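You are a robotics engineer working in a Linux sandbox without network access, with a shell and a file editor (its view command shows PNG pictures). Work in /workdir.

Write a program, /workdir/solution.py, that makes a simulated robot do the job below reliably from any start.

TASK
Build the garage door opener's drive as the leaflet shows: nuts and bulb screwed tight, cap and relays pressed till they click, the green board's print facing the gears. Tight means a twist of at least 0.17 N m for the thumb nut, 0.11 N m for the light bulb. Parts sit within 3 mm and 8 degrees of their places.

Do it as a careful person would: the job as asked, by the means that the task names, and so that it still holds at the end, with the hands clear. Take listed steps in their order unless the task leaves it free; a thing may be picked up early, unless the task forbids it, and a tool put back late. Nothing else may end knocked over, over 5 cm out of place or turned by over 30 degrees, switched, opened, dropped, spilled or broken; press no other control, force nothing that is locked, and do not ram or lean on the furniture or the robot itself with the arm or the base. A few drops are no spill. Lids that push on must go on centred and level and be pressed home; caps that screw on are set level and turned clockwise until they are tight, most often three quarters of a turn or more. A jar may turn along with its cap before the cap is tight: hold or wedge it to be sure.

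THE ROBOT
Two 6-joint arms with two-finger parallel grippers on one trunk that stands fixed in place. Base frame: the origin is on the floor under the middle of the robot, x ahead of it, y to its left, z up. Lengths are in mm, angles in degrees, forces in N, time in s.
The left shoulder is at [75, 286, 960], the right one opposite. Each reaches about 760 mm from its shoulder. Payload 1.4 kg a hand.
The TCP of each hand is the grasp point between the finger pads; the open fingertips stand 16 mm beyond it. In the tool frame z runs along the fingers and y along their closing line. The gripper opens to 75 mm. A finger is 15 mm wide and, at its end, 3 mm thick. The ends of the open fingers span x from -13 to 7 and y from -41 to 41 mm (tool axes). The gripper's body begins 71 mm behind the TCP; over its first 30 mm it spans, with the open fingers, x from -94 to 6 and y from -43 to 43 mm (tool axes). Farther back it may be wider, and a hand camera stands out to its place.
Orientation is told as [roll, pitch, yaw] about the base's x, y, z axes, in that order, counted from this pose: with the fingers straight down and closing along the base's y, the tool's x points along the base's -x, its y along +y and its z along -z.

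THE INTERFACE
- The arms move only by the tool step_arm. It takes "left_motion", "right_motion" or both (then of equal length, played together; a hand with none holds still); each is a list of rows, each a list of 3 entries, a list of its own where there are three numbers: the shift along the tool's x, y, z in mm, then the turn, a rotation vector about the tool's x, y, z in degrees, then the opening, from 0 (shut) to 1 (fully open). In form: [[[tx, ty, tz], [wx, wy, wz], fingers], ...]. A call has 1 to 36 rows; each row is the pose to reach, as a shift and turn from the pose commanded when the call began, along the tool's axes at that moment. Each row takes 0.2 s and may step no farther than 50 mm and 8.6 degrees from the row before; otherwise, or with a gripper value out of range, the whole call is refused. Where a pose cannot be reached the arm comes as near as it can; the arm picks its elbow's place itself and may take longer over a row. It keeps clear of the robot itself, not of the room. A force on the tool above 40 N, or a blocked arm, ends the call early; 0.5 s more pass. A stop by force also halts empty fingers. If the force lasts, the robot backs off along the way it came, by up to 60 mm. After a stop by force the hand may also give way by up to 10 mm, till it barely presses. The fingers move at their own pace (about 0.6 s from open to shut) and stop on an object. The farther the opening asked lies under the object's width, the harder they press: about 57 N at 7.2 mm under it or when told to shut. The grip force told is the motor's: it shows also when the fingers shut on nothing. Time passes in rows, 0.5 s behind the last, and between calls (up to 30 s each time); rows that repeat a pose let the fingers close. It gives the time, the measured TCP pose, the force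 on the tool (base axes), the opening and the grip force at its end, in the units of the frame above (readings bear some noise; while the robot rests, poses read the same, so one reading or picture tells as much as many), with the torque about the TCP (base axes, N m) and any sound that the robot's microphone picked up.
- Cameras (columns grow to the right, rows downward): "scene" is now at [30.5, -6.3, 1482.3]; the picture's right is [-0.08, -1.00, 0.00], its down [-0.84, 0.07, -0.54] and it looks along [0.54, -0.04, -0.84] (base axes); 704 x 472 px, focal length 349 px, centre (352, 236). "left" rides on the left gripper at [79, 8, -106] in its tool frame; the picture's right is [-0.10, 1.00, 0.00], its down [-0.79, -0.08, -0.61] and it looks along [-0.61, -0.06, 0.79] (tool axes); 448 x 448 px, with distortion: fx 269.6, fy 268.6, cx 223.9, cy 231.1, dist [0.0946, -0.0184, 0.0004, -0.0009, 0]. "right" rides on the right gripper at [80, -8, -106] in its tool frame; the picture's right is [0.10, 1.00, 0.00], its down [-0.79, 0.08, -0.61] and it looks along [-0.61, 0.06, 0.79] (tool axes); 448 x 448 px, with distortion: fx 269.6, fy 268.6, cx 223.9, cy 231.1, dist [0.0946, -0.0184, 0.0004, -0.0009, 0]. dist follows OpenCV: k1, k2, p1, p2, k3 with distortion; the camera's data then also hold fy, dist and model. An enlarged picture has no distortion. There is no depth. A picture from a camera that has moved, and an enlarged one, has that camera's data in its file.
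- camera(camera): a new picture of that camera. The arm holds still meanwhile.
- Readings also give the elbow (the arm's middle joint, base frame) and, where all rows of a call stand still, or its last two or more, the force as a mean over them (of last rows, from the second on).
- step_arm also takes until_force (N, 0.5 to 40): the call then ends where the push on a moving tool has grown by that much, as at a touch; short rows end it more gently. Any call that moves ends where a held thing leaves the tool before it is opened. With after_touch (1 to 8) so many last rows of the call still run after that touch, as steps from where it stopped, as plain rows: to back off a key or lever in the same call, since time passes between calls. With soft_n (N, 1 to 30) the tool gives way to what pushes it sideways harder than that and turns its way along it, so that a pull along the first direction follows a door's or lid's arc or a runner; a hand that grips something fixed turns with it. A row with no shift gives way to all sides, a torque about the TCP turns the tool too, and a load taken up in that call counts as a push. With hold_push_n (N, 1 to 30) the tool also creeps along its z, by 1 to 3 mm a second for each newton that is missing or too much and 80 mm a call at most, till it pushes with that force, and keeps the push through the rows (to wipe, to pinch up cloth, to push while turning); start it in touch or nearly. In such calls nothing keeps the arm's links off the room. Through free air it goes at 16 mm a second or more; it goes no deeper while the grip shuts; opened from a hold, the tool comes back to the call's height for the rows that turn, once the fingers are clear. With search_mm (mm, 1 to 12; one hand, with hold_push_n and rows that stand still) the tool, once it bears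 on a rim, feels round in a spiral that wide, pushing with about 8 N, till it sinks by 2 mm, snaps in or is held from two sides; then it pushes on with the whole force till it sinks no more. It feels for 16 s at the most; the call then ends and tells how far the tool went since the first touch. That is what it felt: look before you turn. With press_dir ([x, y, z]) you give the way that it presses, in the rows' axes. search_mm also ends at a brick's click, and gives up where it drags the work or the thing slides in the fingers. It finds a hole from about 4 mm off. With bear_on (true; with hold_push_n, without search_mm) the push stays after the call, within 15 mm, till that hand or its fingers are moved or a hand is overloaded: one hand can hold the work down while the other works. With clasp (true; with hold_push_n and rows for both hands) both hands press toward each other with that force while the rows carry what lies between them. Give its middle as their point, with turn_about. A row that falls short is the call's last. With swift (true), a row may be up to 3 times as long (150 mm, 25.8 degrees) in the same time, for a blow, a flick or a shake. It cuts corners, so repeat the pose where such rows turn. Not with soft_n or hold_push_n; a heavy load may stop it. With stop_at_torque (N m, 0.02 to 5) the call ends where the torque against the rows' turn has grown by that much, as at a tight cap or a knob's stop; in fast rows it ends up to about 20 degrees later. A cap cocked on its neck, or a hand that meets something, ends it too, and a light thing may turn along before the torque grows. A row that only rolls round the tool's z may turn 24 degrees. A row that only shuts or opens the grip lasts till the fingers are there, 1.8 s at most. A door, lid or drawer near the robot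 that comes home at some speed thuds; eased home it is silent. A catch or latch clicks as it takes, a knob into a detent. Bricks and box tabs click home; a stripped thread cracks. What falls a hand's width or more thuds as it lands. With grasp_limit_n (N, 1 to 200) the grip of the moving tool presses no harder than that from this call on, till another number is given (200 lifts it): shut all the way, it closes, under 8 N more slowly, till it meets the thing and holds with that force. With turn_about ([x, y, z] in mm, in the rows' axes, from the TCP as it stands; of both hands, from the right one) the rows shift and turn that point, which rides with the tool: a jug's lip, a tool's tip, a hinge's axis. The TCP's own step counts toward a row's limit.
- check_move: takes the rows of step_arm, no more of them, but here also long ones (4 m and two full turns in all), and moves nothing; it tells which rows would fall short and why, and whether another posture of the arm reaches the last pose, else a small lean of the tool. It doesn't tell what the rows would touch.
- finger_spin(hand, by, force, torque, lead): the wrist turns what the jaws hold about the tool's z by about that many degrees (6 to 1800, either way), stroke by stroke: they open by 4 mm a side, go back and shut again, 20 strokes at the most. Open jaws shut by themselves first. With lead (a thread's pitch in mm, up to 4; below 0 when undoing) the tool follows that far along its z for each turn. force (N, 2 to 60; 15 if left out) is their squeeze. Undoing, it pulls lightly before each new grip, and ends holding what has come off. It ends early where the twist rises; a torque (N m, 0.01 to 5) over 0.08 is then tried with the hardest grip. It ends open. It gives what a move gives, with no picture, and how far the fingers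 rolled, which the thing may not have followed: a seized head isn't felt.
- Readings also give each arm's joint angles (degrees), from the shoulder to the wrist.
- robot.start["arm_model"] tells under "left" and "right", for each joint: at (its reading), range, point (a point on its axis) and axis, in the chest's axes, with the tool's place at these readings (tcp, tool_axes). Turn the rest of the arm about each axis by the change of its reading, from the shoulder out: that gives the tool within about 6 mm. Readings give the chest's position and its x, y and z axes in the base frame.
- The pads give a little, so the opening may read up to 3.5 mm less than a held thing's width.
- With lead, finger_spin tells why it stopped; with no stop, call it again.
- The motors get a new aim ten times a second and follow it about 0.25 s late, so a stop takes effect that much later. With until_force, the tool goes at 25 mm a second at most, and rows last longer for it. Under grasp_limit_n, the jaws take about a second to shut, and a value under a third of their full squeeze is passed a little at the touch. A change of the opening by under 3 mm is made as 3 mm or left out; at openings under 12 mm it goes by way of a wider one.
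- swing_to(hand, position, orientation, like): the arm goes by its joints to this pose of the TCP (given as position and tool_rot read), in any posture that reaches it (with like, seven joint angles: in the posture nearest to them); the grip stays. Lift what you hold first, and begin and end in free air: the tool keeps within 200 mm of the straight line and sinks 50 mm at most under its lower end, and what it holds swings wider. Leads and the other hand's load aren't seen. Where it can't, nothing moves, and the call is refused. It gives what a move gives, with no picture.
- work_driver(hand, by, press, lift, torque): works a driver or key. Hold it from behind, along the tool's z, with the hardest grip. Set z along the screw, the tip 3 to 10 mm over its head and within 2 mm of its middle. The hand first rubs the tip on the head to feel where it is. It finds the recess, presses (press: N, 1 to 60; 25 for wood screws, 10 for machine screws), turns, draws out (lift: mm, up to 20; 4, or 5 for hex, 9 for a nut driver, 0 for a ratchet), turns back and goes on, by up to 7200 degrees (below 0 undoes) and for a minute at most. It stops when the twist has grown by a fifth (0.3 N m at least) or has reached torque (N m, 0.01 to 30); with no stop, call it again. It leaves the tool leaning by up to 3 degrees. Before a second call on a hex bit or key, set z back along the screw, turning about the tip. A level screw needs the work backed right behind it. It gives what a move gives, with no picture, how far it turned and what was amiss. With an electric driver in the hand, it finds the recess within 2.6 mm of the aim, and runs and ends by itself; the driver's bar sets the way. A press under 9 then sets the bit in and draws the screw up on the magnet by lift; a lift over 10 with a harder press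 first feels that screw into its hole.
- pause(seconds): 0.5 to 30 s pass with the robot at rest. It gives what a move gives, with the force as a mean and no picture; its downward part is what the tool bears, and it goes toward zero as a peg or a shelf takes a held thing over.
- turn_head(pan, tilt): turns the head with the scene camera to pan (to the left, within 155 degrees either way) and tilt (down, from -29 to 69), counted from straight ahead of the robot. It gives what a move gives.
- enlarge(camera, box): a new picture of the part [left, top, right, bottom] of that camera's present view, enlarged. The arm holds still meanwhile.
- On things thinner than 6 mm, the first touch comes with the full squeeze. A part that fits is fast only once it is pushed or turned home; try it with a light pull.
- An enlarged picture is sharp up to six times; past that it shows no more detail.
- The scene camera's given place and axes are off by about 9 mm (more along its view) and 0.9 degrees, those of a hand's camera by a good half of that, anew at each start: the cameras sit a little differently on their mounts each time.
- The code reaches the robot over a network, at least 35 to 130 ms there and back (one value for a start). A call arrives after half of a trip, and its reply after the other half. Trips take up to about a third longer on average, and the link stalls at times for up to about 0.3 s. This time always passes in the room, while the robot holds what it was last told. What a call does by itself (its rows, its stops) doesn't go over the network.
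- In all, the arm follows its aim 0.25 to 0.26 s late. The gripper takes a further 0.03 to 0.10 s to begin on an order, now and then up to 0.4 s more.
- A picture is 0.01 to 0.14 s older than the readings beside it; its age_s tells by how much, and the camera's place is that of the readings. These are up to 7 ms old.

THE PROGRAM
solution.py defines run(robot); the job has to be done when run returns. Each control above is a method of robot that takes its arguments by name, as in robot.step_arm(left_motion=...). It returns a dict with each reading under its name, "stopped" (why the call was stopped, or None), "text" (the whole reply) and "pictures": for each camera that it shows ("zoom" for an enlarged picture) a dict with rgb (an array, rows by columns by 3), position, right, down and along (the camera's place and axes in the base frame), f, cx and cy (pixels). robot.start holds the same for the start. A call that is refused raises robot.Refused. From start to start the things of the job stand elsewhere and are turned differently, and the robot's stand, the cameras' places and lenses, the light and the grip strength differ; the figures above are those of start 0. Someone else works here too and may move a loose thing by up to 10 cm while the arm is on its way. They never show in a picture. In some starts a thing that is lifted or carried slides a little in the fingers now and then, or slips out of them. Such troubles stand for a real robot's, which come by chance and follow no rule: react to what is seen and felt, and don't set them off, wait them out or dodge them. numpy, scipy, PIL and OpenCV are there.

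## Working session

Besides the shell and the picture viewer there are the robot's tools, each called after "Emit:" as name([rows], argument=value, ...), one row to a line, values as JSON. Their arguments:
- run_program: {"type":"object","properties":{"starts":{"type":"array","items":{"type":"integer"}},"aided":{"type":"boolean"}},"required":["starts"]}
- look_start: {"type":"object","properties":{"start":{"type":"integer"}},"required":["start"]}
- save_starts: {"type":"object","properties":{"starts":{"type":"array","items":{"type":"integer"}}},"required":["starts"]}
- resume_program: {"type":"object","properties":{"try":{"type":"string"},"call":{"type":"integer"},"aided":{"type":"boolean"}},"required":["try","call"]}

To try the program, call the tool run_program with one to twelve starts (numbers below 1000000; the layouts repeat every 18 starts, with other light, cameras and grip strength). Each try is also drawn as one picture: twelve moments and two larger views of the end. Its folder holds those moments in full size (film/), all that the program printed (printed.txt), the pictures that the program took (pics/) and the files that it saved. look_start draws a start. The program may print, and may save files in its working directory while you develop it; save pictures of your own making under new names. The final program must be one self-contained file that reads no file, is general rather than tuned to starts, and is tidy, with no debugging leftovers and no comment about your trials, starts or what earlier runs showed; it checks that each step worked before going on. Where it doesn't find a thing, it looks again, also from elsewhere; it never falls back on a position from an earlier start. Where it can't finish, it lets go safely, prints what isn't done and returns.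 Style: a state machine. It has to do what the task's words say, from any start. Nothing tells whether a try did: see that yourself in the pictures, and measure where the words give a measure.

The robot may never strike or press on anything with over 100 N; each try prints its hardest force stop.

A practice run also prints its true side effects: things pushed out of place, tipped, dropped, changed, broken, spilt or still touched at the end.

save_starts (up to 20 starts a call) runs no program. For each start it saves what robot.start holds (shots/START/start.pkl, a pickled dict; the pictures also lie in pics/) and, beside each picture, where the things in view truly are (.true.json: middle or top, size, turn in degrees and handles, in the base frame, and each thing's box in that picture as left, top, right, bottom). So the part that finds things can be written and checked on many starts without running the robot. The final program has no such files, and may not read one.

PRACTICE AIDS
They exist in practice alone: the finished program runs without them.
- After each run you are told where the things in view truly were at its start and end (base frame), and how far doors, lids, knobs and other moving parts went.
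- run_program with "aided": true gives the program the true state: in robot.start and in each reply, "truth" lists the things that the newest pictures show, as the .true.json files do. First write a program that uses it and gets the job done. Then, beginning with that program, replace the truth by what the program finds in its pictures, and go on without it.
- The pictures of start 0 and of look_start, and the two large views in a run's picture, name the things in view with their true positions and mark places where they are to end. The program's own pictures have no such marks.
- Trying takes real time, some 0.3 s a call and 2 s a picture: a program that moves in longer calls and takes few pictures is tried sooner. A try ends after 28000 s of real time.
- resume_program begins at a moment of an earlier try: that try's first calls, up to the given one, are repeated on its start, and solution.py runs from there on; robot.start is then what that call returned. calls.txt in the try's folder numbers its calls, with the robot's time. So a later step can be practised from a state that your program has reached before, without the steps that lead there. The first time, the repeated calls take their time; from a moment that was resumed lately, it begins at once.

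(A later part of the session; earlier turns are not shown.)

```bash
cd /workdir; cat src/c_vision.py
```

```text
# ---------------------------------------------------------------------------------------------
# Vision: shapes are matched to the edges in pictures
# ---------------------------------------------------------------------------------------------
CHANNELS = np.array([[0.33, 0.34, 0.33], [0.7, -0.7, 0], [0.3, 0.3, -0.6]], np.float32)


class View:
    """A picture without distortion, the camera's pose T, and what may stand in the way."""

    def __init__(self, picture, steady=True):
        self.rgb, self.steady = np.asarray(picture['rgb']), steady
        self.f, self.centre = picture['f'], np.array([picture['cx'], picture['cy']]) - 0.5
        along = unit(picture['along'])
        right = unit(cross(picture['down'], along))
        self.T = pose(np.c_[right, cross(along, right), along], picture['position'])
        self.soft = cv2.GaussianBlur(cv2.transform(self.rgb.astype(np.float32), CHANNELS), (0, 0), 0.7)
        self.free = np.ones(self.rgb.shape[:2], np.uint8)
        self.glare = cv2.erode(np.uint8(self.rgb.min(2) > 244), np.ones((5, 5), np.uint8))
        self.fields = {}

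    def project(self, points):
        local = (points - self.T[:3, 3]) @ self.T[:3, :3]
        return local[..., :2] / np.maximum(local[..., 2:], 1) * self.f + self.centre

    def ray(self, uv):
        uv = (np.asarray(uv, float) - self.centre) / self.f
        return unit(np.concatenate([uv, np.ones_like(uv[..., :1])], -1) @ self.T[:3, :3].T)

    def on_level(self, uv, z):
        ray = self.ray(uv)
        return self.T[:3, 3] + ray * ((z - self.T[2, 3]) / np.minimum(ray[..., 2:], -0.05))

    def shows(self, uv, border=3):
        inside = np.all((uv > border) & (uv < np.array(self.free.shape[::-1]) - 1 - border), 1)
        inside[inside] = self.free[uv[inside, 1].astype(int), uv[inside, 0].astype(int)] > 0
        return inside

    def scale(self, point):
        """Pixels for each millimetre at that point."""
        return self.f / max((point - self.T[:3, 3]) @ self.T[:3, 2], 20)

    def sample(self, image, points):
        """An image of this view's size, read where a grid of points shows."""
        uv = self.project(points).astype(np.float32)
        return cv2.remap(image, uv[..., 0], uv[..., 1], cv2.INTER_LINEAR)

    def pixels(self):
        return np.dstack(np.indices(self.free.shape)[::-1])

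    def silhouette(self, shape, X, grow=0):
        mask = np.zeros_like(self.free)
        for points in shape.hulls():
            corners = np.rint(self.project(apply(X, points)).clip(-9999, 9999)).astype(np.int32)
            cv2.fillConvexPoly(mask, cv2.convexHull(corners), 1)
        return cv2.dilate(mask, np.ones((2 * grow + 1, 2 * grow + 1), np.uint8))

    def tones(self):
        """Logarithms of red over green, of green over blue, and of the brightness."""
        r, g, b = np.moveaxis(np.log(cv2.GaussianBlur(self.rgb.astype(np.float32), (0, 0), 0.8) + 8), 2, 0)
        return np.dstack([r - g, g - b, (r + g + b) / 3])

    def colours(self, wood):
        """Masks of the parts' colours, judged against the hue of the bench's wood."""
        tones = self.tones()
        a, b, light = np.moveaxis(tones - np.r_[wood, np.percentile(tones[..., 2], 70)].astype(np.float32), 2, 0)
        yellow = (b - 1.8 * a > 0.33) & (a > -0.25) & (b > 0.05)
        red, green, blue = a - b > 0.55, (a < -0.3) & (b > -0.15), b < -0.55
        grey = (b < -0.14) & ~(red | green | blue)
        return dict(yellow=yellow, red=red, green=green, blue=blue, light=grey & (light > -0.65),
                    dark=grey & (light < -0.6), orange=(a + b > 0.3 - 0.25 * light) & (b > 0.12) & ~yellow)

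    def edge_field(self, blur):
        """Edge directions as doubled angles, so that parallel edges add up and crossing ones cancel."""
        if blur not in self.fields:
            gx, gy = (cv2.Sobel(self.soft, cv2.CV_32F, *order, scale=1 / 8) for order in ((1, 0), (0, 1)))
            xx, yy, xy = (gx * gx).sum(2), (gy * gy).sum(2), (gx * gy).sum(2)
            faint = (0.035 * (self.soft[..., 0] + 40)) ** 2
            field = np.dstack([xx - yy, 2 * xy]) * (self.free / (xx + yy + faint))[..., None]
            self.fields[blur] = cv2.GaussianBlur(field, (0, 0), blur) * np.float32(np.sqrt(1 + blur ** 2 / 1.5))
        return self.fields[blur]

    def edges_across(self, uv, normal, reach):
        """The offsets and strengths of the four best edges along each normal."""
        steps = np.arange(-reach - 2, reach + 3, dtype=np.float32)
        strip = 0
        for side in (-1.3, 0, 1.3):
            x = uv[:, :1] + steps * normal[:, :1] + side * normal[:, 1:]
            y = uv[:, 1:] + steps * normal[:, 1:] - side * normal[:, :1]
            strip = strip + cv2.remap(self.soft, x.astype(np.float32), y.astype(np.float32), cv2.INTER_LINEAR,
                                      borderMode=cv2.BORDER_REPLICATE) / 3
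        slope = np.sqrt(np.sum((strip[:, 2:] - strip[:, :-2]) ** 2, 2)) / 2
        before, here, after = slope[:, :-2], slope[:, 1:-1], slope[:, 2:]
        offset = steps[2:-2] + 0.5 * (after - before) / np.maximum(2 * here - before - after, 1e-6)
        faint = 0.03 * (strip[:, 2:-2, 0] + 40)
        strength = np.where((here > before) & (here >= after), here ** 2 / (here ** 2 + faint ** 2), 0)
        best = np.argsort(-strength * (1 + here / 500), 1)[:, :4]
        return np.clip(np.take_along_axis(offset, best, 1), -99, 99), np.take_along_axis(strength, best, 1)


def seen_edges(shape, X, view, others=(), most=900):
    """Which samples of the shape's outline the view shows, with their pixels, normals and weights."""
    eye = apply(inv(X), view.T[:3, 3])
    rows = shape.outline(eye)
    points = apply(X, rows[:, :3])
    uv = view.project(points)
    keep = np.flatnonzero(view.shows(uv) & (rows[:, 6] > 0) & ((points - view.T[:3, 3]) @ view.T[:3, 2] > 20))
    if len(keep) > 2 * most:
        keep = keep[(np.arange(2 * most) * 0.6180339 % 1 * len(keep)).astype(int)]
    keep = keep[~shape.hides(rows[keep, :3], eye)]
    for other, T in others:
        back = inv(T)
        keep = keep[~other.hides(apply(back, points[keep]), apply(back, view.T[:3, 3]), 0.3)]
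    tangent = unit(view.project(points[keep] + 0.1 * rows[keep, 3:6] @ X[:3, :3].T) - uv[keep])
    return keep, uv[keep], tangent[:, ::-1] * (1, -1), rows[keep, 6]


def best_shift(view, uv, normal, weight, reach, blur=2.0):
    """The shift in pixels that lays these edge samples best on the picture's edges, and its score."""
    if len(uv) < 10:
        return np.zeros(2), 0.0
    low = np.floor(uv.min(0)).astype(int)
    at = np.rint(uv).astype(int) - low
    stencil = np.zeros((at[:, 1].max() + 1, at[:, 0].max() + 1, 2), np.float32)
    np.add.at(stencil, (at[:, 1], at[:, 0]), weight[:, None] * np.c_[
        normal[:, 0] ** 2 - normal[:, 1] ** 2, 2 * normal[:, 0] * normal[:, 1]])
    field = cv2.copyMakeBorder(view.edge_field(blur), *[reach] * 4, cv2.BORDER_CONSTANT)
    field = field[low[1]:low[1] + stencil.shape[0] + 2 * reach, low[0]:low[0] + stencil.shape[1] + 2 * reach]
    scores = cv2.matchTemplate(field, stencil, cv2.TM_CCORR) / weight.sum()
    _, score, _, where = cv2.minMaxLoc(scores)
    return np.array(where, float) - reach, score


class Match:
    """A fitted pose X, the share of the outline that was found, and the fit's information matrix."""

    def __init__(self, X, score=0.0, count=0, information=np.zeros((6, 6))):
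        self.X, self.score, self.count, self.information = X, score, count, information

    @property
    def evidence(self):
        """Of two poses of one shape in one view, the likelier explains more edges."""
        return (self.score - 0.25) * self.count ** 0.5


def pick_edges(offsets, strengths, moved, width):
    """Each sample's miss to its likeliest edge, and how far that edge is to be trusted."""
    miss = offsets - moved[:, None]
    likely = strengths * np.exp(-0.5 * (miss / width) ** 2)
    best = np.argmax(likely, 1)[:, None]
    return np.take_along_axis(miss, best, 1)[:, 0], np.take_along_axis(likely, best, 1)[:, 0]


def fit(shape, X, views, prior, stiffness, reaches=(10, 5, 3), others=()):
    """Refines the pose X of a shape in one or more views, held toward a prior pose."""
    match = Match(X)
    for reach in reaches:
        slopes, offsets, strengths, weights = [], [], [], []
        for view in views:
            keep, uv, normal, weight = seen_edges(shape, X, view, others)
            if len(keep) < 6:
                continue
            points = apply(X, shape.outline(apply(inv(X), view.T[:3, 3]))[keep, :3])
            local = (points - view.T[:3, 3]) @ view.T[:3, :3]
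            pull = np.c_[normal, -np.sum(normal * local[:, :2], 1) / local[:, 2]] * (view.f / local[:, 2:])
            pull = pull @ view.T[:3, :3].T
            slopes.append(np.c_[pull, cross(points - X[:3, 3], pull) * DEG])
            found = view.edges_across(uv, normal, reach)
            dazzled = view.glare[uv[:, 1].astype(int), uv[:, 0].astype(int)]
            offsets.append(found[0]), strengths.append(found[1]), weights.append(weight * (1 - 0.85 * dazzled))
        if not slopes:
            return match
        J, offsets, strengths, weights = map(np.concatenate, (slopes, offsets, strengths, weights))
        share = min(1.0, 60 * len(slopes) / weights.sum())
        step, back = np.zeros(6), difference(prior, X)
        for width in np.array([0.6, 0.5, 0.4, 0.3, 0.25, 0.25]) * reach:
            miss, trust = pick_edges(offsets, strengths, J @ step, width)
            w = trust * weights * share / (0.6 * width) ** 2
            information = J.T @ (J * w[:, None])
            step += np.linalg.solve(information + stiffness, J.T @ (w * miss) + stiffness @ (back - step))
        X = nudged(X, step)
        trust = pick_edges(offsets, strengths, J @ step, 1.2)[1]
        match = Match(X, trust @ weights / weights.sum(), weights.sum(), information)
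    return match


def roughly(shape, poses, view, reach, others=(), turning=False):
    """Scores and poses, the best first, after moving each by up to reach pixels onto the picture's edges.
    They slide along the bench in the scene camera, and else shift or turn across the line of sight."""
    tried = []
    for X in poses:
        _, uv, normal, weight = seen_edges(shape, X, view, others, 900 if len(poses) < 6 else 250)
        shift, score = best_shift(view, uv, normal, weight, int(reach))
        if score > 0:
            ends = uv.mean(0) + [0 * shift, shift]
            if view.steady:
                X = shifted(X, np.subtract(*view.on_level(ends[::-1], X[2, 3])))
            elif turning:
                X = turned(X, arc(*view.ray(ends)), view.T[:3, 3])
            else:
                X = shifted(X, view.T[:3, :2] @ shift / view.scale(X[:3, 3]))
            tried.append((score, X))
    return sorted(tried, key=lambda entry: -entry[0])


def search(shape, poses, view, stiffness, reach, others=(), best=3, turning=False, reaches=(10, 7, 5, 3)):
    """Fits, the best first, of a shape that lies in about one of these poses."""
    matches = [fit(shape, X, [view], X, stiffness, reaches, others)
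               for _, X in roughly(shape, poses, view, reach, others, turning)[:best]]
    return sorted(matches, key=lambda match: -match.score) or [Match(poses[0])]


def polished(shape, match, view, stiffness, shifts, others=()):
    """The best of the fits that start from a match and from these shifts of it."""
    starts = [shifted(match.X, shift) for shift in shifts]
    return max([match] + [fit(shape, X, [view], X, stiffness, (5, 4, 3), others) for X in starts], key=lambda m: m.score)


def peaks(mask, size, count):
    """The pixels around which most of a mask lies, for things of about this size."""
    density = cv2.GaussianBlur(mask.astype(np.float32), (0, 0), size / 3)
    found = []
    for _ in range(count):
        _, most, _, where = cv2.minMaxLoc(density)
        if most < 0.12:
            break
        found.append((most, np.array(where, float)))
        cv2.circle(density, where, int(size), 0, -1)
    return found


def line_contrast(view, middle, along, across):
    """How sharply a thin line or step shows within a millimetre of this stretch."""
    image, best = np.log(view.rgb.astype(np.float32) + 8), 0.0
    a, b = (grid[..., None] for grid in np.meshgrid(np.arange(-2, 2.01, 0.1), np.linspace(-1, 1, 100)))
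    for skew in np.linspace(-0.06, 0.06, 5) * norm(along):
        red, green, _ = view.sample(image, middle + b * along + (a + skew * b) * across).mean(0).T
        profile = np.c_[(red + green) / 2, 2 * (red - green)]
        best = max(best, norm(profile[7:-7] - (profile[4:-10] + profile[10:-4]) / 2).max())
    return best
```

```bash
cd /workdir; cat src/d_things.py
```

```text
# ---------------------------------------------------------------------------------------------
# The kit. Parts have their origin in the middle of their underside; the chassis has it on the
# bench, with x toward the motor and y toward the board
# ---------------------------------------------------------------------------------------------
FLOOR = 6.8
BOSS, STUB, CUP, SOCKET = (-45.0, -4.9), (-45.1, -51.8), (26.1, -52.1), (-99.1, 60.5)
STUDS, RELAY_SOCKETS = [(-89.2, -4.8), (-1.0, -4.9)], [(72.15, -52.3), (106.15, -52.3)]
GUIDES = [(-54.2, 72.3), (4.3, 72.3)]
TRAY_TOP = 12.0


def chassis_shape():
    shape = Shape(2.5).box((-125, -85, 0), (125, 85, FLOOR), 0)
    for side in (-1, 1):
        shape.path([(-122, 85 * side, FLOOR), (122, 85 * side, FLOOR)], 0.5)
        shape.box((124 * side - 1, -85, 0), (124 * side + 1, 85, 13.6), 0)
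        shape.path([(125 * side, -85, 13.6), (125 * side, 85, 13.6)], 0.4)
    shape.path([(-113.4, -75, 7), (-63.2, -75, 7), (-63.2, -48.9, 7), (-113.4, -48.9, 7)], 0.7, closed=True)
    motor = [(31.9, 30.7, 0.6), (31.9, 44.2, 0), (36, 44.2, 0.6), (36, 96.6, 0.6), (31.9, 96.6, 0), (31.9, 110.1, 0.6)]
    shape.lathe(motor, (0, 34.9, 46.3), EX).box((44.7, 10.4, FLOOR), (96, 54.2, 20), 0.4)
    shape.spacing = 1.5
    shape.lathe([(4.4, -24, 0), (4.4, 30.7, 0)], (0, 34.9, 46.3), EX).tube((-64, 34.9, 46.3), 38, 9.5, 0, EX)
    shape.box((-75.9, 27.9, FLOOR), (-69.3, 41, 54.6), 0.7)
    for at, outer, inner, top in ((BOSS, 14.86, 9.96, 24.2), (CUP, 20.8, 18, 25.8), (SOCKET, 17, 13.4, 35.15)):
        shape.lathe([(outer, FLOOR, 1), (outer, top, 1)], (*at, 0), bore=inner).ring((*at, top), inner)
    for at in STUDS:
        shape.lathe([(3.9, FLOOR, 1), (3.9, 95.8, 0), (2.9, 97, 1)], (*at, 0))
    shape.lathe([(6.9, FLOOR, 1), (6.9, 39.5, 1), (3.85, 39.5, 0), (3.85, 62.7, 0), (2.8, 63.9, 1)], (*STUB, 0))
    for x, y in RELAY_SOCKETS:
        shape.box((x - 13.66, y - 16.6, FLOOR), (x + 13.66, y + 16.6, 14.2), 0.7)
        for side in (-1, 1):
            shape.box((x + 12.08 * side - 1.58, y - 13.5, 12), (x + 12.08 * side + 1.58, y + 13.5, 21.6), 0)
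            shape.box((x - 10.5, y + 15.05 * side - 1.55, 12), (x + 10.5, y + 15.05 * side + 1.55, 21.6), 0)
            shape.path([(x + 13.66 * side, y - 13.5, 21.6), (x + 13.66 * side, y + 13.5, 21.6)])
            shape.path([(x - 10.5, y + 16.6 * side, 21.6), (x + 10.5, y + 16.6 * side, 21.6)])
    for x, y in GUIDES:
        shape.box((x - 4.1, y - 4.1, FLOOR), (x + 4.1, y + 4.1, 32.6), 0.6)
    return shape


def tray_shape(side, slab=True, holders=True):
    """A tray's slab with the blocks that parts rest on, its holders, or both."""
    shape = Shape(4)
    if slab:
        shape.box((-110, -120, 0), (110, 120, TRAY_TOP), 0.6)
        for x in (-62, -18) if side == 'left' else ():
            shape.box((x - 5, -18, TRAY_TOP), (x + 5, 18, 21), 0)
    shape.spacing = 2
    if holders and side == 'left':
        shape.lathe([(13, TRAY_TOP, 0.5), (13, 29, 0.5)], (-72, 84, 0), bore=6.5)
        for x in (0.5, 72.5):
            shape.lathe([(4.6, TRAY_TOP, 0), (4.6, 21.3, 1)], (x, -84.5, 0))
    elif holders:
        shape.lathe([(20.7, TRAY_TOP, 0.5), (20.7, 27.8, 1)], (78.4, 84.6, 0), bore=14)
        for x, y in itertools.product((-27.2, 27.2), (79.9, 88.6)):
            shape.box((x - 4.6, y - 2.4, TRAY_TOP), (x + 4.6, y + 2.4, 36), 0.3)
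    return shape


CHASSIS = chassis_shape()
LEAFLET = Shape(6).box((-214, 0, 0), (214, 3, 303), 0).path(
    [(-214, 0, 0), (214, 0, 0), (214, 0, 303), (-214, 0, 303)], closed=True)
LEAFLET_LEAN = turns(0, -31)
GRIP_POINT = np.array([-0.5, 0.0, 9.0])


def tilts(*rings):
    """Orientations with the axis tilted: each ring gives a tilt and in how many directions."""
    return [rot(level(360 * k / count) * tilt) for tilt, count in rings for k in range(count)]


def yawed(step, span, *faces):
    return [turns(2, yaw) @ face for yaw in np.arange(0, span, step) for face in faces or [np.eye(3)]]


EITHER_END = tilts((0, 1), (180, 1))
LEANING = tilts((24, 8), (44, 12), (70, 12), (110, 12), (150, 10))


class Kind:
    """A kind of part. It may rest on a flat surface or lean on something. A grip is its azimuth, the width
    there, its point or height on the axis, and a cost. The part fits its place after any turn by spin, and its
    edges repeat after a turn by pitch."""
    face = EZ

    def __init__(self, name, colour, count, shape, grips, rests=EITHER_END, leans=LEANING, spin=15, pitch=0,
                 reversible=False, squeeze=200):
        self.name, self.colour, self.count, self.shape, self.grips = name, colour, count, shape, grips
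        self.rests, self.leans, self.pitch, self.reversible, self.squeeze = rests, leans, pitch, reversible, squeeze
        self.round = spin < 90
        self.spins = self.spin(np.arange(0, 360, spin))
        skin = np.concatenate(list(shape.hulls()))
        self.height, self.width = skin[:, 2].max(), 2 * norm(skin[:, :2]).max()
        self.middle = EZ * self.height / 2
        self.skin = shape.edges[::max(1, len(shape.edges) // 120), :3]

    @property
    def flip(self):
        return pose(turns(0, 180), 2 * self.middle)

    @staticmethod
    def spin(degrees):
        return pose(turns(2, degrees))

    def at(self, R, middle):
        """The pose with this orientation and this middle."""
        return pose(R, middle - R @ self.middle)

    def slant(self, view, X):
        """The cosine of the angle at which the part's face is seen."""
        return unit(apply(inv(X), view.T[:3, 3]) - self.middle) @ self.face

    def telling(self, view, X):
        """How surely a picture shows that the part is this way round (up to 1) or the other (down to -1)."""
        return np.clip((abs(self.slant(view, X)) - 0.15) / 0.45, 0, 1)

    def ways(self, X):
        """The poses that come to the same."""
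        return np.array([X, X @ self.flip][:1 + self.reversible])

    def sightings(self, poses, view, stiffness, reach, others):
        """Like search, also trying the teeth at other turns."""
        reaches = (10, 7, 5, 3) if view.steady else (16, 11, 7, 5, 3)
        matches = search(self.shape, poses, view, stiffness, reach, others, best=4, reaches=reaches)
        if self.pitch:
            poses = [match.X @ self.spin(self.pitch * k / 4) for match in matches[:2] for k in range(4)]
            matches += search(self.shape, poses, view, stiffness, 4, others, reaches=reaches[-4:])
        return sorted(matches, key=lambda match: -match.evidence)


class Marked(Kind):
    """A part whose outline is much the same either way round; only a mark on its face tells."""

    def telling(self, view, X):
        weight, facing = super().telling(view, X), self.slant(view, X) > 0
        if weight == 0:
            return 0.0
        shown = np.clip(self.mark(view, X if facing else X @ self.flip), -0.8, 1)
        debug('mark', self.slant(view, X), shown)
        return weight * (shown if facing else -shown)


class Board(Marked):
    """The printed side carries pieces that are not green."""
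    face = -EY
    PIECES = np.array([[(x, -7.6, z) for x in (11, 14, 17) for z in (12, 15, 18)]])
    PLAIN = np.array([[(x, -0.8, z) for x in (-12, -4, 4) for z in (35.5, 37.5, 39.5)]])

    @property
    def flip(self):
        return self.spin(180)

    def mark(self, view, X):
        redness = view.tones()[..., 0].copy()
        pieces, plain = (np.median(view.sample(redness, apply(X, grid))) for grid in (self.PIECES, self.PLAIN))
        return (pieces - plain - 0.15) / 0.1


class Relay(Marked):
    """The top carries a label with a fine rim."""
    LABEL = np.array([6.5, 9.0])

    def mark(self, view, X):
        top, axes = apply(X, 2 * self.middle), X[:3, :2].T
        near, grain, far = np.array([
            [line_contrast(view, top + side * self.LABEL[k] * axes[k], (self.LABEL[1 - k] - 2) * axes[1 - k], axes[k])
             for k in (0, 1)] for side in (-1, 0, 1)])
        debug('label', np.sort([*near, *far]) * 100, grain * 100)
        return 2 * np.log(np.sort([*near, *far])[2] / (0.012 + 1.5 * grain.mean()) + 1e-3)


class Capacitor(Marked):
    """The top carries pins; the bottom is smooth."""
    DISC = np.array([[(x, y, 61.3) for x in np.arange(-15, 15.1, 0.5)] for y in np.arange(-15, 15.1, 0.5)])

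    @property
    def flip(self):
        return pose(turns(0, 180), 61 * EZ)

    def mark(self, view, X):
        tones = view.sample(view.tones(), apply(X, self.DISC)) * (2, 2, 1)
        detail = norm(cv2.GaussianBlur(tones, (0, 0), 1) - cv2.GaussianBlur(tones, (0, 0), 3))
        return 2 * np.log(np.percentile(detail[norm(self.DISC[..., :2]) < 10.5], 97) / 0.07 + 1e-3)


def turned_part(profile, bore=0.0, mouths=(), spacing=1.2):
    shape = Shape(spacing).lathe(profile, bore=bore)
    for radius, height in mouths:
        shape.ring(height * EZ, radius)
    return shape


def gear_shape(count, root, tip, rim, hub, height, bore):
    hub = turned_part([(hub, rim, 0.6), (hub, height, 1)], bore, [(bore + 0.1, 0), (bore + 0.1, height)])
    return hub.teeth(count, root, tip, 0, rim, bore)


def plate_shape():
    shape = Shape(1.5).box((-59, -16, 0), (59, 16, 5))
    for (x, radius), z in itertools.product(((-44.1, 4.7), (0, 10), (44.1, 4.7)), (0, 5)):
        shape.ring((x, 0, z), radius)
    return shape


def board_shape():
    shape = Shape(1.5).box((-30, -0.8, 0), (30, 0.8, 56))
    shape.box((7, -7.6, 7.5), (21, -0.8, 21.2), 0.8).box((-19, -3.5, 9), (3, -0.8, 19), 0.4)
    shape.box((-19, -2.5, 24.7), (-9, -0.8, 31.6), 0.4).tube((12.8, -0.8, 28.6), 4, 3.6, 0, -EY)
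    shape.path([(-14.4, -0.9, 49.4), (-14.4, -0.9, 42.5), (-9.4, -0.9, 42.5)])
    return shape.path([(6.3, -0.9, 49.4), (6.3, -0.9, 42.5)])


def bulb_shape():
    neck = [(9.6, 0, 0.7), (13.2, 3.7, 0), (13.2, 21.9, 0.7), (15.86, 32, 0), (19.5, 41.8, 0)]
    return turned_part(neck, spacing=1.5).ball(53.07, 22.5, -30)


BUSHING = Kind(
    'bushing', 'orange', 2,
    turned_part([(9, 0, 1), (9.5, 0.5, 0.5), (9.5, 12.5, 0.6), (13, 12.5, 1), (13, 16.6, 0.5), (12.5, 17.1, 1)], 6.5,
                [(7.15, 0), (7.35, 17.1)]),
    [(0, 26, 16, 0), (0, 26, 18.5, 1), (0, 19, 2, 1), (0, 19, -0.5, 2)], EITHER_END + tilts((74, 18)))
SHAFT = Kind(
    'shaft', 'light', 1,
    turned_part([(4.9, 0, 1.5), (6, 1.1, 0.5), (6, 20.4, 0.5), (9, 20.4, 1), (9, 30.4, 1), (6, 30.4, 1), (6, 102.5, 1),
                 (4.45, 104, 1.5)], spacing=1.5),
    [(0, 12, 80, 0), (0, 12, 94, 0.5), (0, 12, 48, 1)], tilts((0, 1), (92, 36)), tilts((6, 4), (82, 24)))
DRIVE_GEAR = Kind(
    'drive gear', 'light', 1, gear_shape(32, 26.1, 29, 14.1, 12.5, 28.1, 6.4),
    [(0, 25, 26.5, 0), (0, 25, 28.5, 1), (0, 58, 3, 4)], leans=tilts((19, 12), (90, 12), (145, 12)), pitch=11.25)
LIMIT_GEAR = Kind(
    'limit gear', 'orange', 1, gear_shape(18, 14.1, 17, 10, 8.5, 21.8, 4.25),
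    [(0, 17, 22.5, 0), (0, 34, 11, 3), (0, 34, 1, 4)], pitch=20)
SPROCKET = Kind(
    'sprocket', 'dark', 1, gear_shape(8, 14.1, 20, 4.1, 10.8, 16, 6.55), [(0, 21.6, 17, 0), (0, 40, -1, 6)], pitch=45)
SPACER = Kind(
    'spacer', 'dark', 2, turned_part([(7.95, 0, 1), (7.95, 70, 1)], 4.4, [(4.4, 0), (4.4, 70)], 1.5),
    [(0, 16, 60, 0), (0, 16, 45, 1), (0, 16, 20, 2)], tilts((0, 1), (90, 30)), tilts((78, 24)), reversible=True)
PLATE = Kind(
    'plate', 'blue', 1, plate_shape(), [(0, 32, 5, 0), (0, 32, 7, 1), (0, 32, (-42, 0, 5), 8), (0, 32, (42, 0, 5), 8)], yawed(7.5, 180), yawed(15, 360, turns(1, 7)),
    spin=180, reversible=True)
NUT = Kind(
    'thumb nut', 'light', 2,
    turned_part([(8, 0, 1), (8, 4, 0.6)], 4.3, [(5, 0), (4.6, 14)]).teeth(24, 11.5, 12.5, 4, 14, 4.3, pointed=True),
    [(0, 25, 12.5, 0), (0, 25, 16, 1.5), (0, 25, 3, 1.5)], EITHER_END + tilts((90, 18)), pitch=15)
CAP = Kind(
    'cap', 'red', 1, turned_part([(10, 0, 1), (10, 9, 0.5), (10, 11.5, 1), (8, 13.55, 1)], mouths=[(6.3, 0)]),
    [(0, 20, 13, 0), (0, 20, 15.5, 1.5), (0, 20, 1, 0.5), (0, 20, -2, 2)], EITHER_END + tilts((90, 18)))
BOARD = Board(
    'board', 'green', 1, board_shape(), 
    [(azimuth, 60, height, cost) for azimuth in (90, 270) for height, cost in ((47, 0), (36, 1), (15, 3))]
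    + [(azimuth, 1.6, (x, 0, 50), 2 + abs(x) / 10) for azimuth in (0, 180) for x in (-18, 0, 18)],
    yawed(12, 360), yawed(20, 360, turns(0, -90)), spin=360)
CAPACITOR = Capacitor(
    'capacitor', 'light', 1,
    turned_part([(16, 0, 1), (17.5, 1.5, 1), (17.5, 59.3, 0.7), (16.3, 60, 0), (16.3, 61.3, 1)], spacing=1.5).tube(
        61.3 * EZ, 8, 0.1, widest=8),
    [(0, 35, 48, 0), (0, 35, 32, 0.5), (0, 35, 16, 1)], tilts((0, 1), (90, 30)), tilts((20, 8), (74, 20), (106, 20)))
RELAY = Relay(
    'relay', 'yellow', 2, Shape().bevelled_box((-10, -13, 0), (10, 13, 30), 1.2),
    [(azimuth, width, height, cost) for azimuth, width in ((0, 26), (90, 20))
     for height, cost in ((23, 0), (28, 1), (7, 0.5), (2, 1.5))],
    yawed(15, 180, turns(1, 90), turns(0, 90), np.eye(3)),
    yawed(20, 360, turns(1, 66), turns(0, 25) @ turns(1, 90)), spin=180)
BULB = Kind(
    'bulb', 'light', 1, bulb_shape(), [(0, 45, 53, 0), (0, 26.4, 12, 2)], tilts((0, 1), (79, 30)),
    tilts((10, 5), (66, 16), (92, 16)), squeeze=25)
KINDS = [PLATE, BOARD, RELAY, CAP, LIMIT_GEAR, BUSHING, DRIVE_GEAR, BULB, CAPACITOR, SPACER, SPROCKET, SHAFT, NUT]


class Step:
    """A part and its seat in the chassis. The fit is close from entry mm over the seat on, and from clear mm
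    up the part can move sideways. One that is pressed or screwed home first comes to rest at most so high."""

    def __init__(self, name, kind, at, height, entry, clear=0.0, rest=0.0, click=False, thread=None):
        self.name, self.kind, self.seat = name, kind, pose(at=(*at, height))
        self.entry, self.clear, self.rest, self.click, self.thread = entry, max(clear, entry), rest, click, thread


Thread = collections.namedtuple('Thread', 'lead tight squeeze')     # mm a turn, N m, N
NUT_THREAD, BULB_THREAD = Thread(1.25, 0.17, 44), Thread(3.6, 0.11, 14)
STEPS = [
    Step('lower bushing', BUSHING, BOSS, 12.0, 12.3),
    Step('shaft', SHAFT, BOSS, 8.8, 20.4),
    Step('limit gear', LIMIT_GEAR, STUB, 39.7, 24.2),
    Step('drive gear', DRIVE_GEAR, BOSS, 39.5, 73.3),
    Step('first spacer', SPACER, STUDS[0], FLOOR, 90.2),
    Step('second spacer', SPACER, STUDS[1], FLOOR, 90.2),
    Step('plate', PLATE, BOSS, 76.8, 20.2, clear=36.0),
    Step('upper bushing', BUSHING, BOSS, 69.3, 43.5),
    Step('first thumb nut', NUT, STUDS[0], 81.8, 15.2, rest=8.0, thread=NUT_THREAD),
    Step('second thumb nut', NUT, STUDS[1], 81.8, 15.2, rest=8.0, thread=NUT_THREAD),
    Step('sprocket', SPROCKET, BOSS, 86.4, 26.4),
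    Step('cap', CAP, BOSS, 102.5, 10.3, rest=5.0, click=True),
    Step('board', BOARD, np.mean(GUIDES, 0), FLOOR, 25.8),
    Step('capacitor', CAPACITOR, CUP, FLOOR, 19.0),
    Step('first relay', RELAY, RELAY_SOCKETS[0], 15.4, 6.2, rest=2.0, click=True),
    Step('second relay', RELAY, RELAY_SOCKETS[1], 15.4, 6.2, rest=2.0, click=True),
    Step('bulb', BULB, SOCKET, 16.4, 18.8, rest=9.5, thread=BULB_THREAD),
]


# ---------------------------------------------------------------------------------------------
# The hand, in the tool's axes
# ---------------------------------------------------------------------------------------------
FULLY_OPEN = 75.0
FINGER = np.array([  # z, the back edge's x, and how far the inner and outer face lie beyond the pad
    (16, -4, 0.5, 2.5), (14.5, -6.3, 0.15, 2.75), (-13, -30.2, 1.1, 7.8), (-45, -56, 3, 21.3), (-65, -72, 3, 27.5)])
FINGER_FRONT = 6.5


def finger_section(z):
    return [np.interp(-z, -FINGER[:, 0], column) for column in FINGER[:, 1:].T]


def finger_outline():
    """Edges of the open fingers as the hand's camera sees them."""
    shape = Shape(1.0)
    for side in (-1, 1):
        def corners(*points):
            return [(x, side * (FULLY_OPEN / 2 + y), z) for x, y, z in points]
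        shape.path(corners(*[(FINGER_FRONT, outer, z) for z, _, _, outer in FINGER[1:]]))
        shape.path(corners((-6.3, 0.15, 14.5), (-36.75, 1.4, -20.5)))
        shape.path(corners((5, 0.75, 16), (-4, 0.55, 16)), 3)
        shape.path(corners((FINGER_FRONT, 0.3, 0), (FINGER_FRONT, 3.05, -45)), 0.3)
    return shape


def finger_solids(gap):
    """What hides things from the hand's camera."""
    shape = Shape().box((-100, -70, -100), (8, 70, -60), 0)
    levels = [16.5, 9, 0, -12, -26, -42, -60]
    for side, (far, near) in itertools.product((-1, 1), zip(levels, levels[1:])):
        back, _, outer = finger_section(near)
        low, high = sorted([side * (gap / 2 + 0.6), side * (gap / 2 + outer + 1)])
        shape.box((back - 0.5, low, near), (FINGER_FRONT + 0.5, high, far), 0)
    return shape


def hand_spheres(gap, shut=None):
    """Spheres that cover fingers, gripper, camera and wrist: rows of x, y, z and radius. The fingertips may be
    covered at a second gap as well."""
    rows = [(x, y, -88, 22) for x in (-76, -44, -12) for y in (-40, 0, 40)]
    rows += [(-44, 0, -130, 45), (-44, 0, -180, 45), (-44, 0, -240, 52), (84, 0, -112, 26), (45, 0, -125, 18)]
    for side, z in itertools.product((-1, 1), (14.5, 10, 4.5, -2, -10, -20, -33, -48, -63)):
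        back, inner, outer = finger_section(z)
        radius = max(1.5, (outer - inner) / 2)
        count = int(np.clip((FINGER_FRONT - back) / (2.2 * radius), 3, 5))
        for x in np.linspace(back + 0.8 * radius, FINGER_FRONT - 0.8 * radius, count):
            rows.append((x, side * (gap / 2 + inner + radius), z, radius))
            if shut is not None and z > 5:
                rows.append((x, side * (shut / 2 + inner + radius), z, radius))
    return np.array(rows)
```

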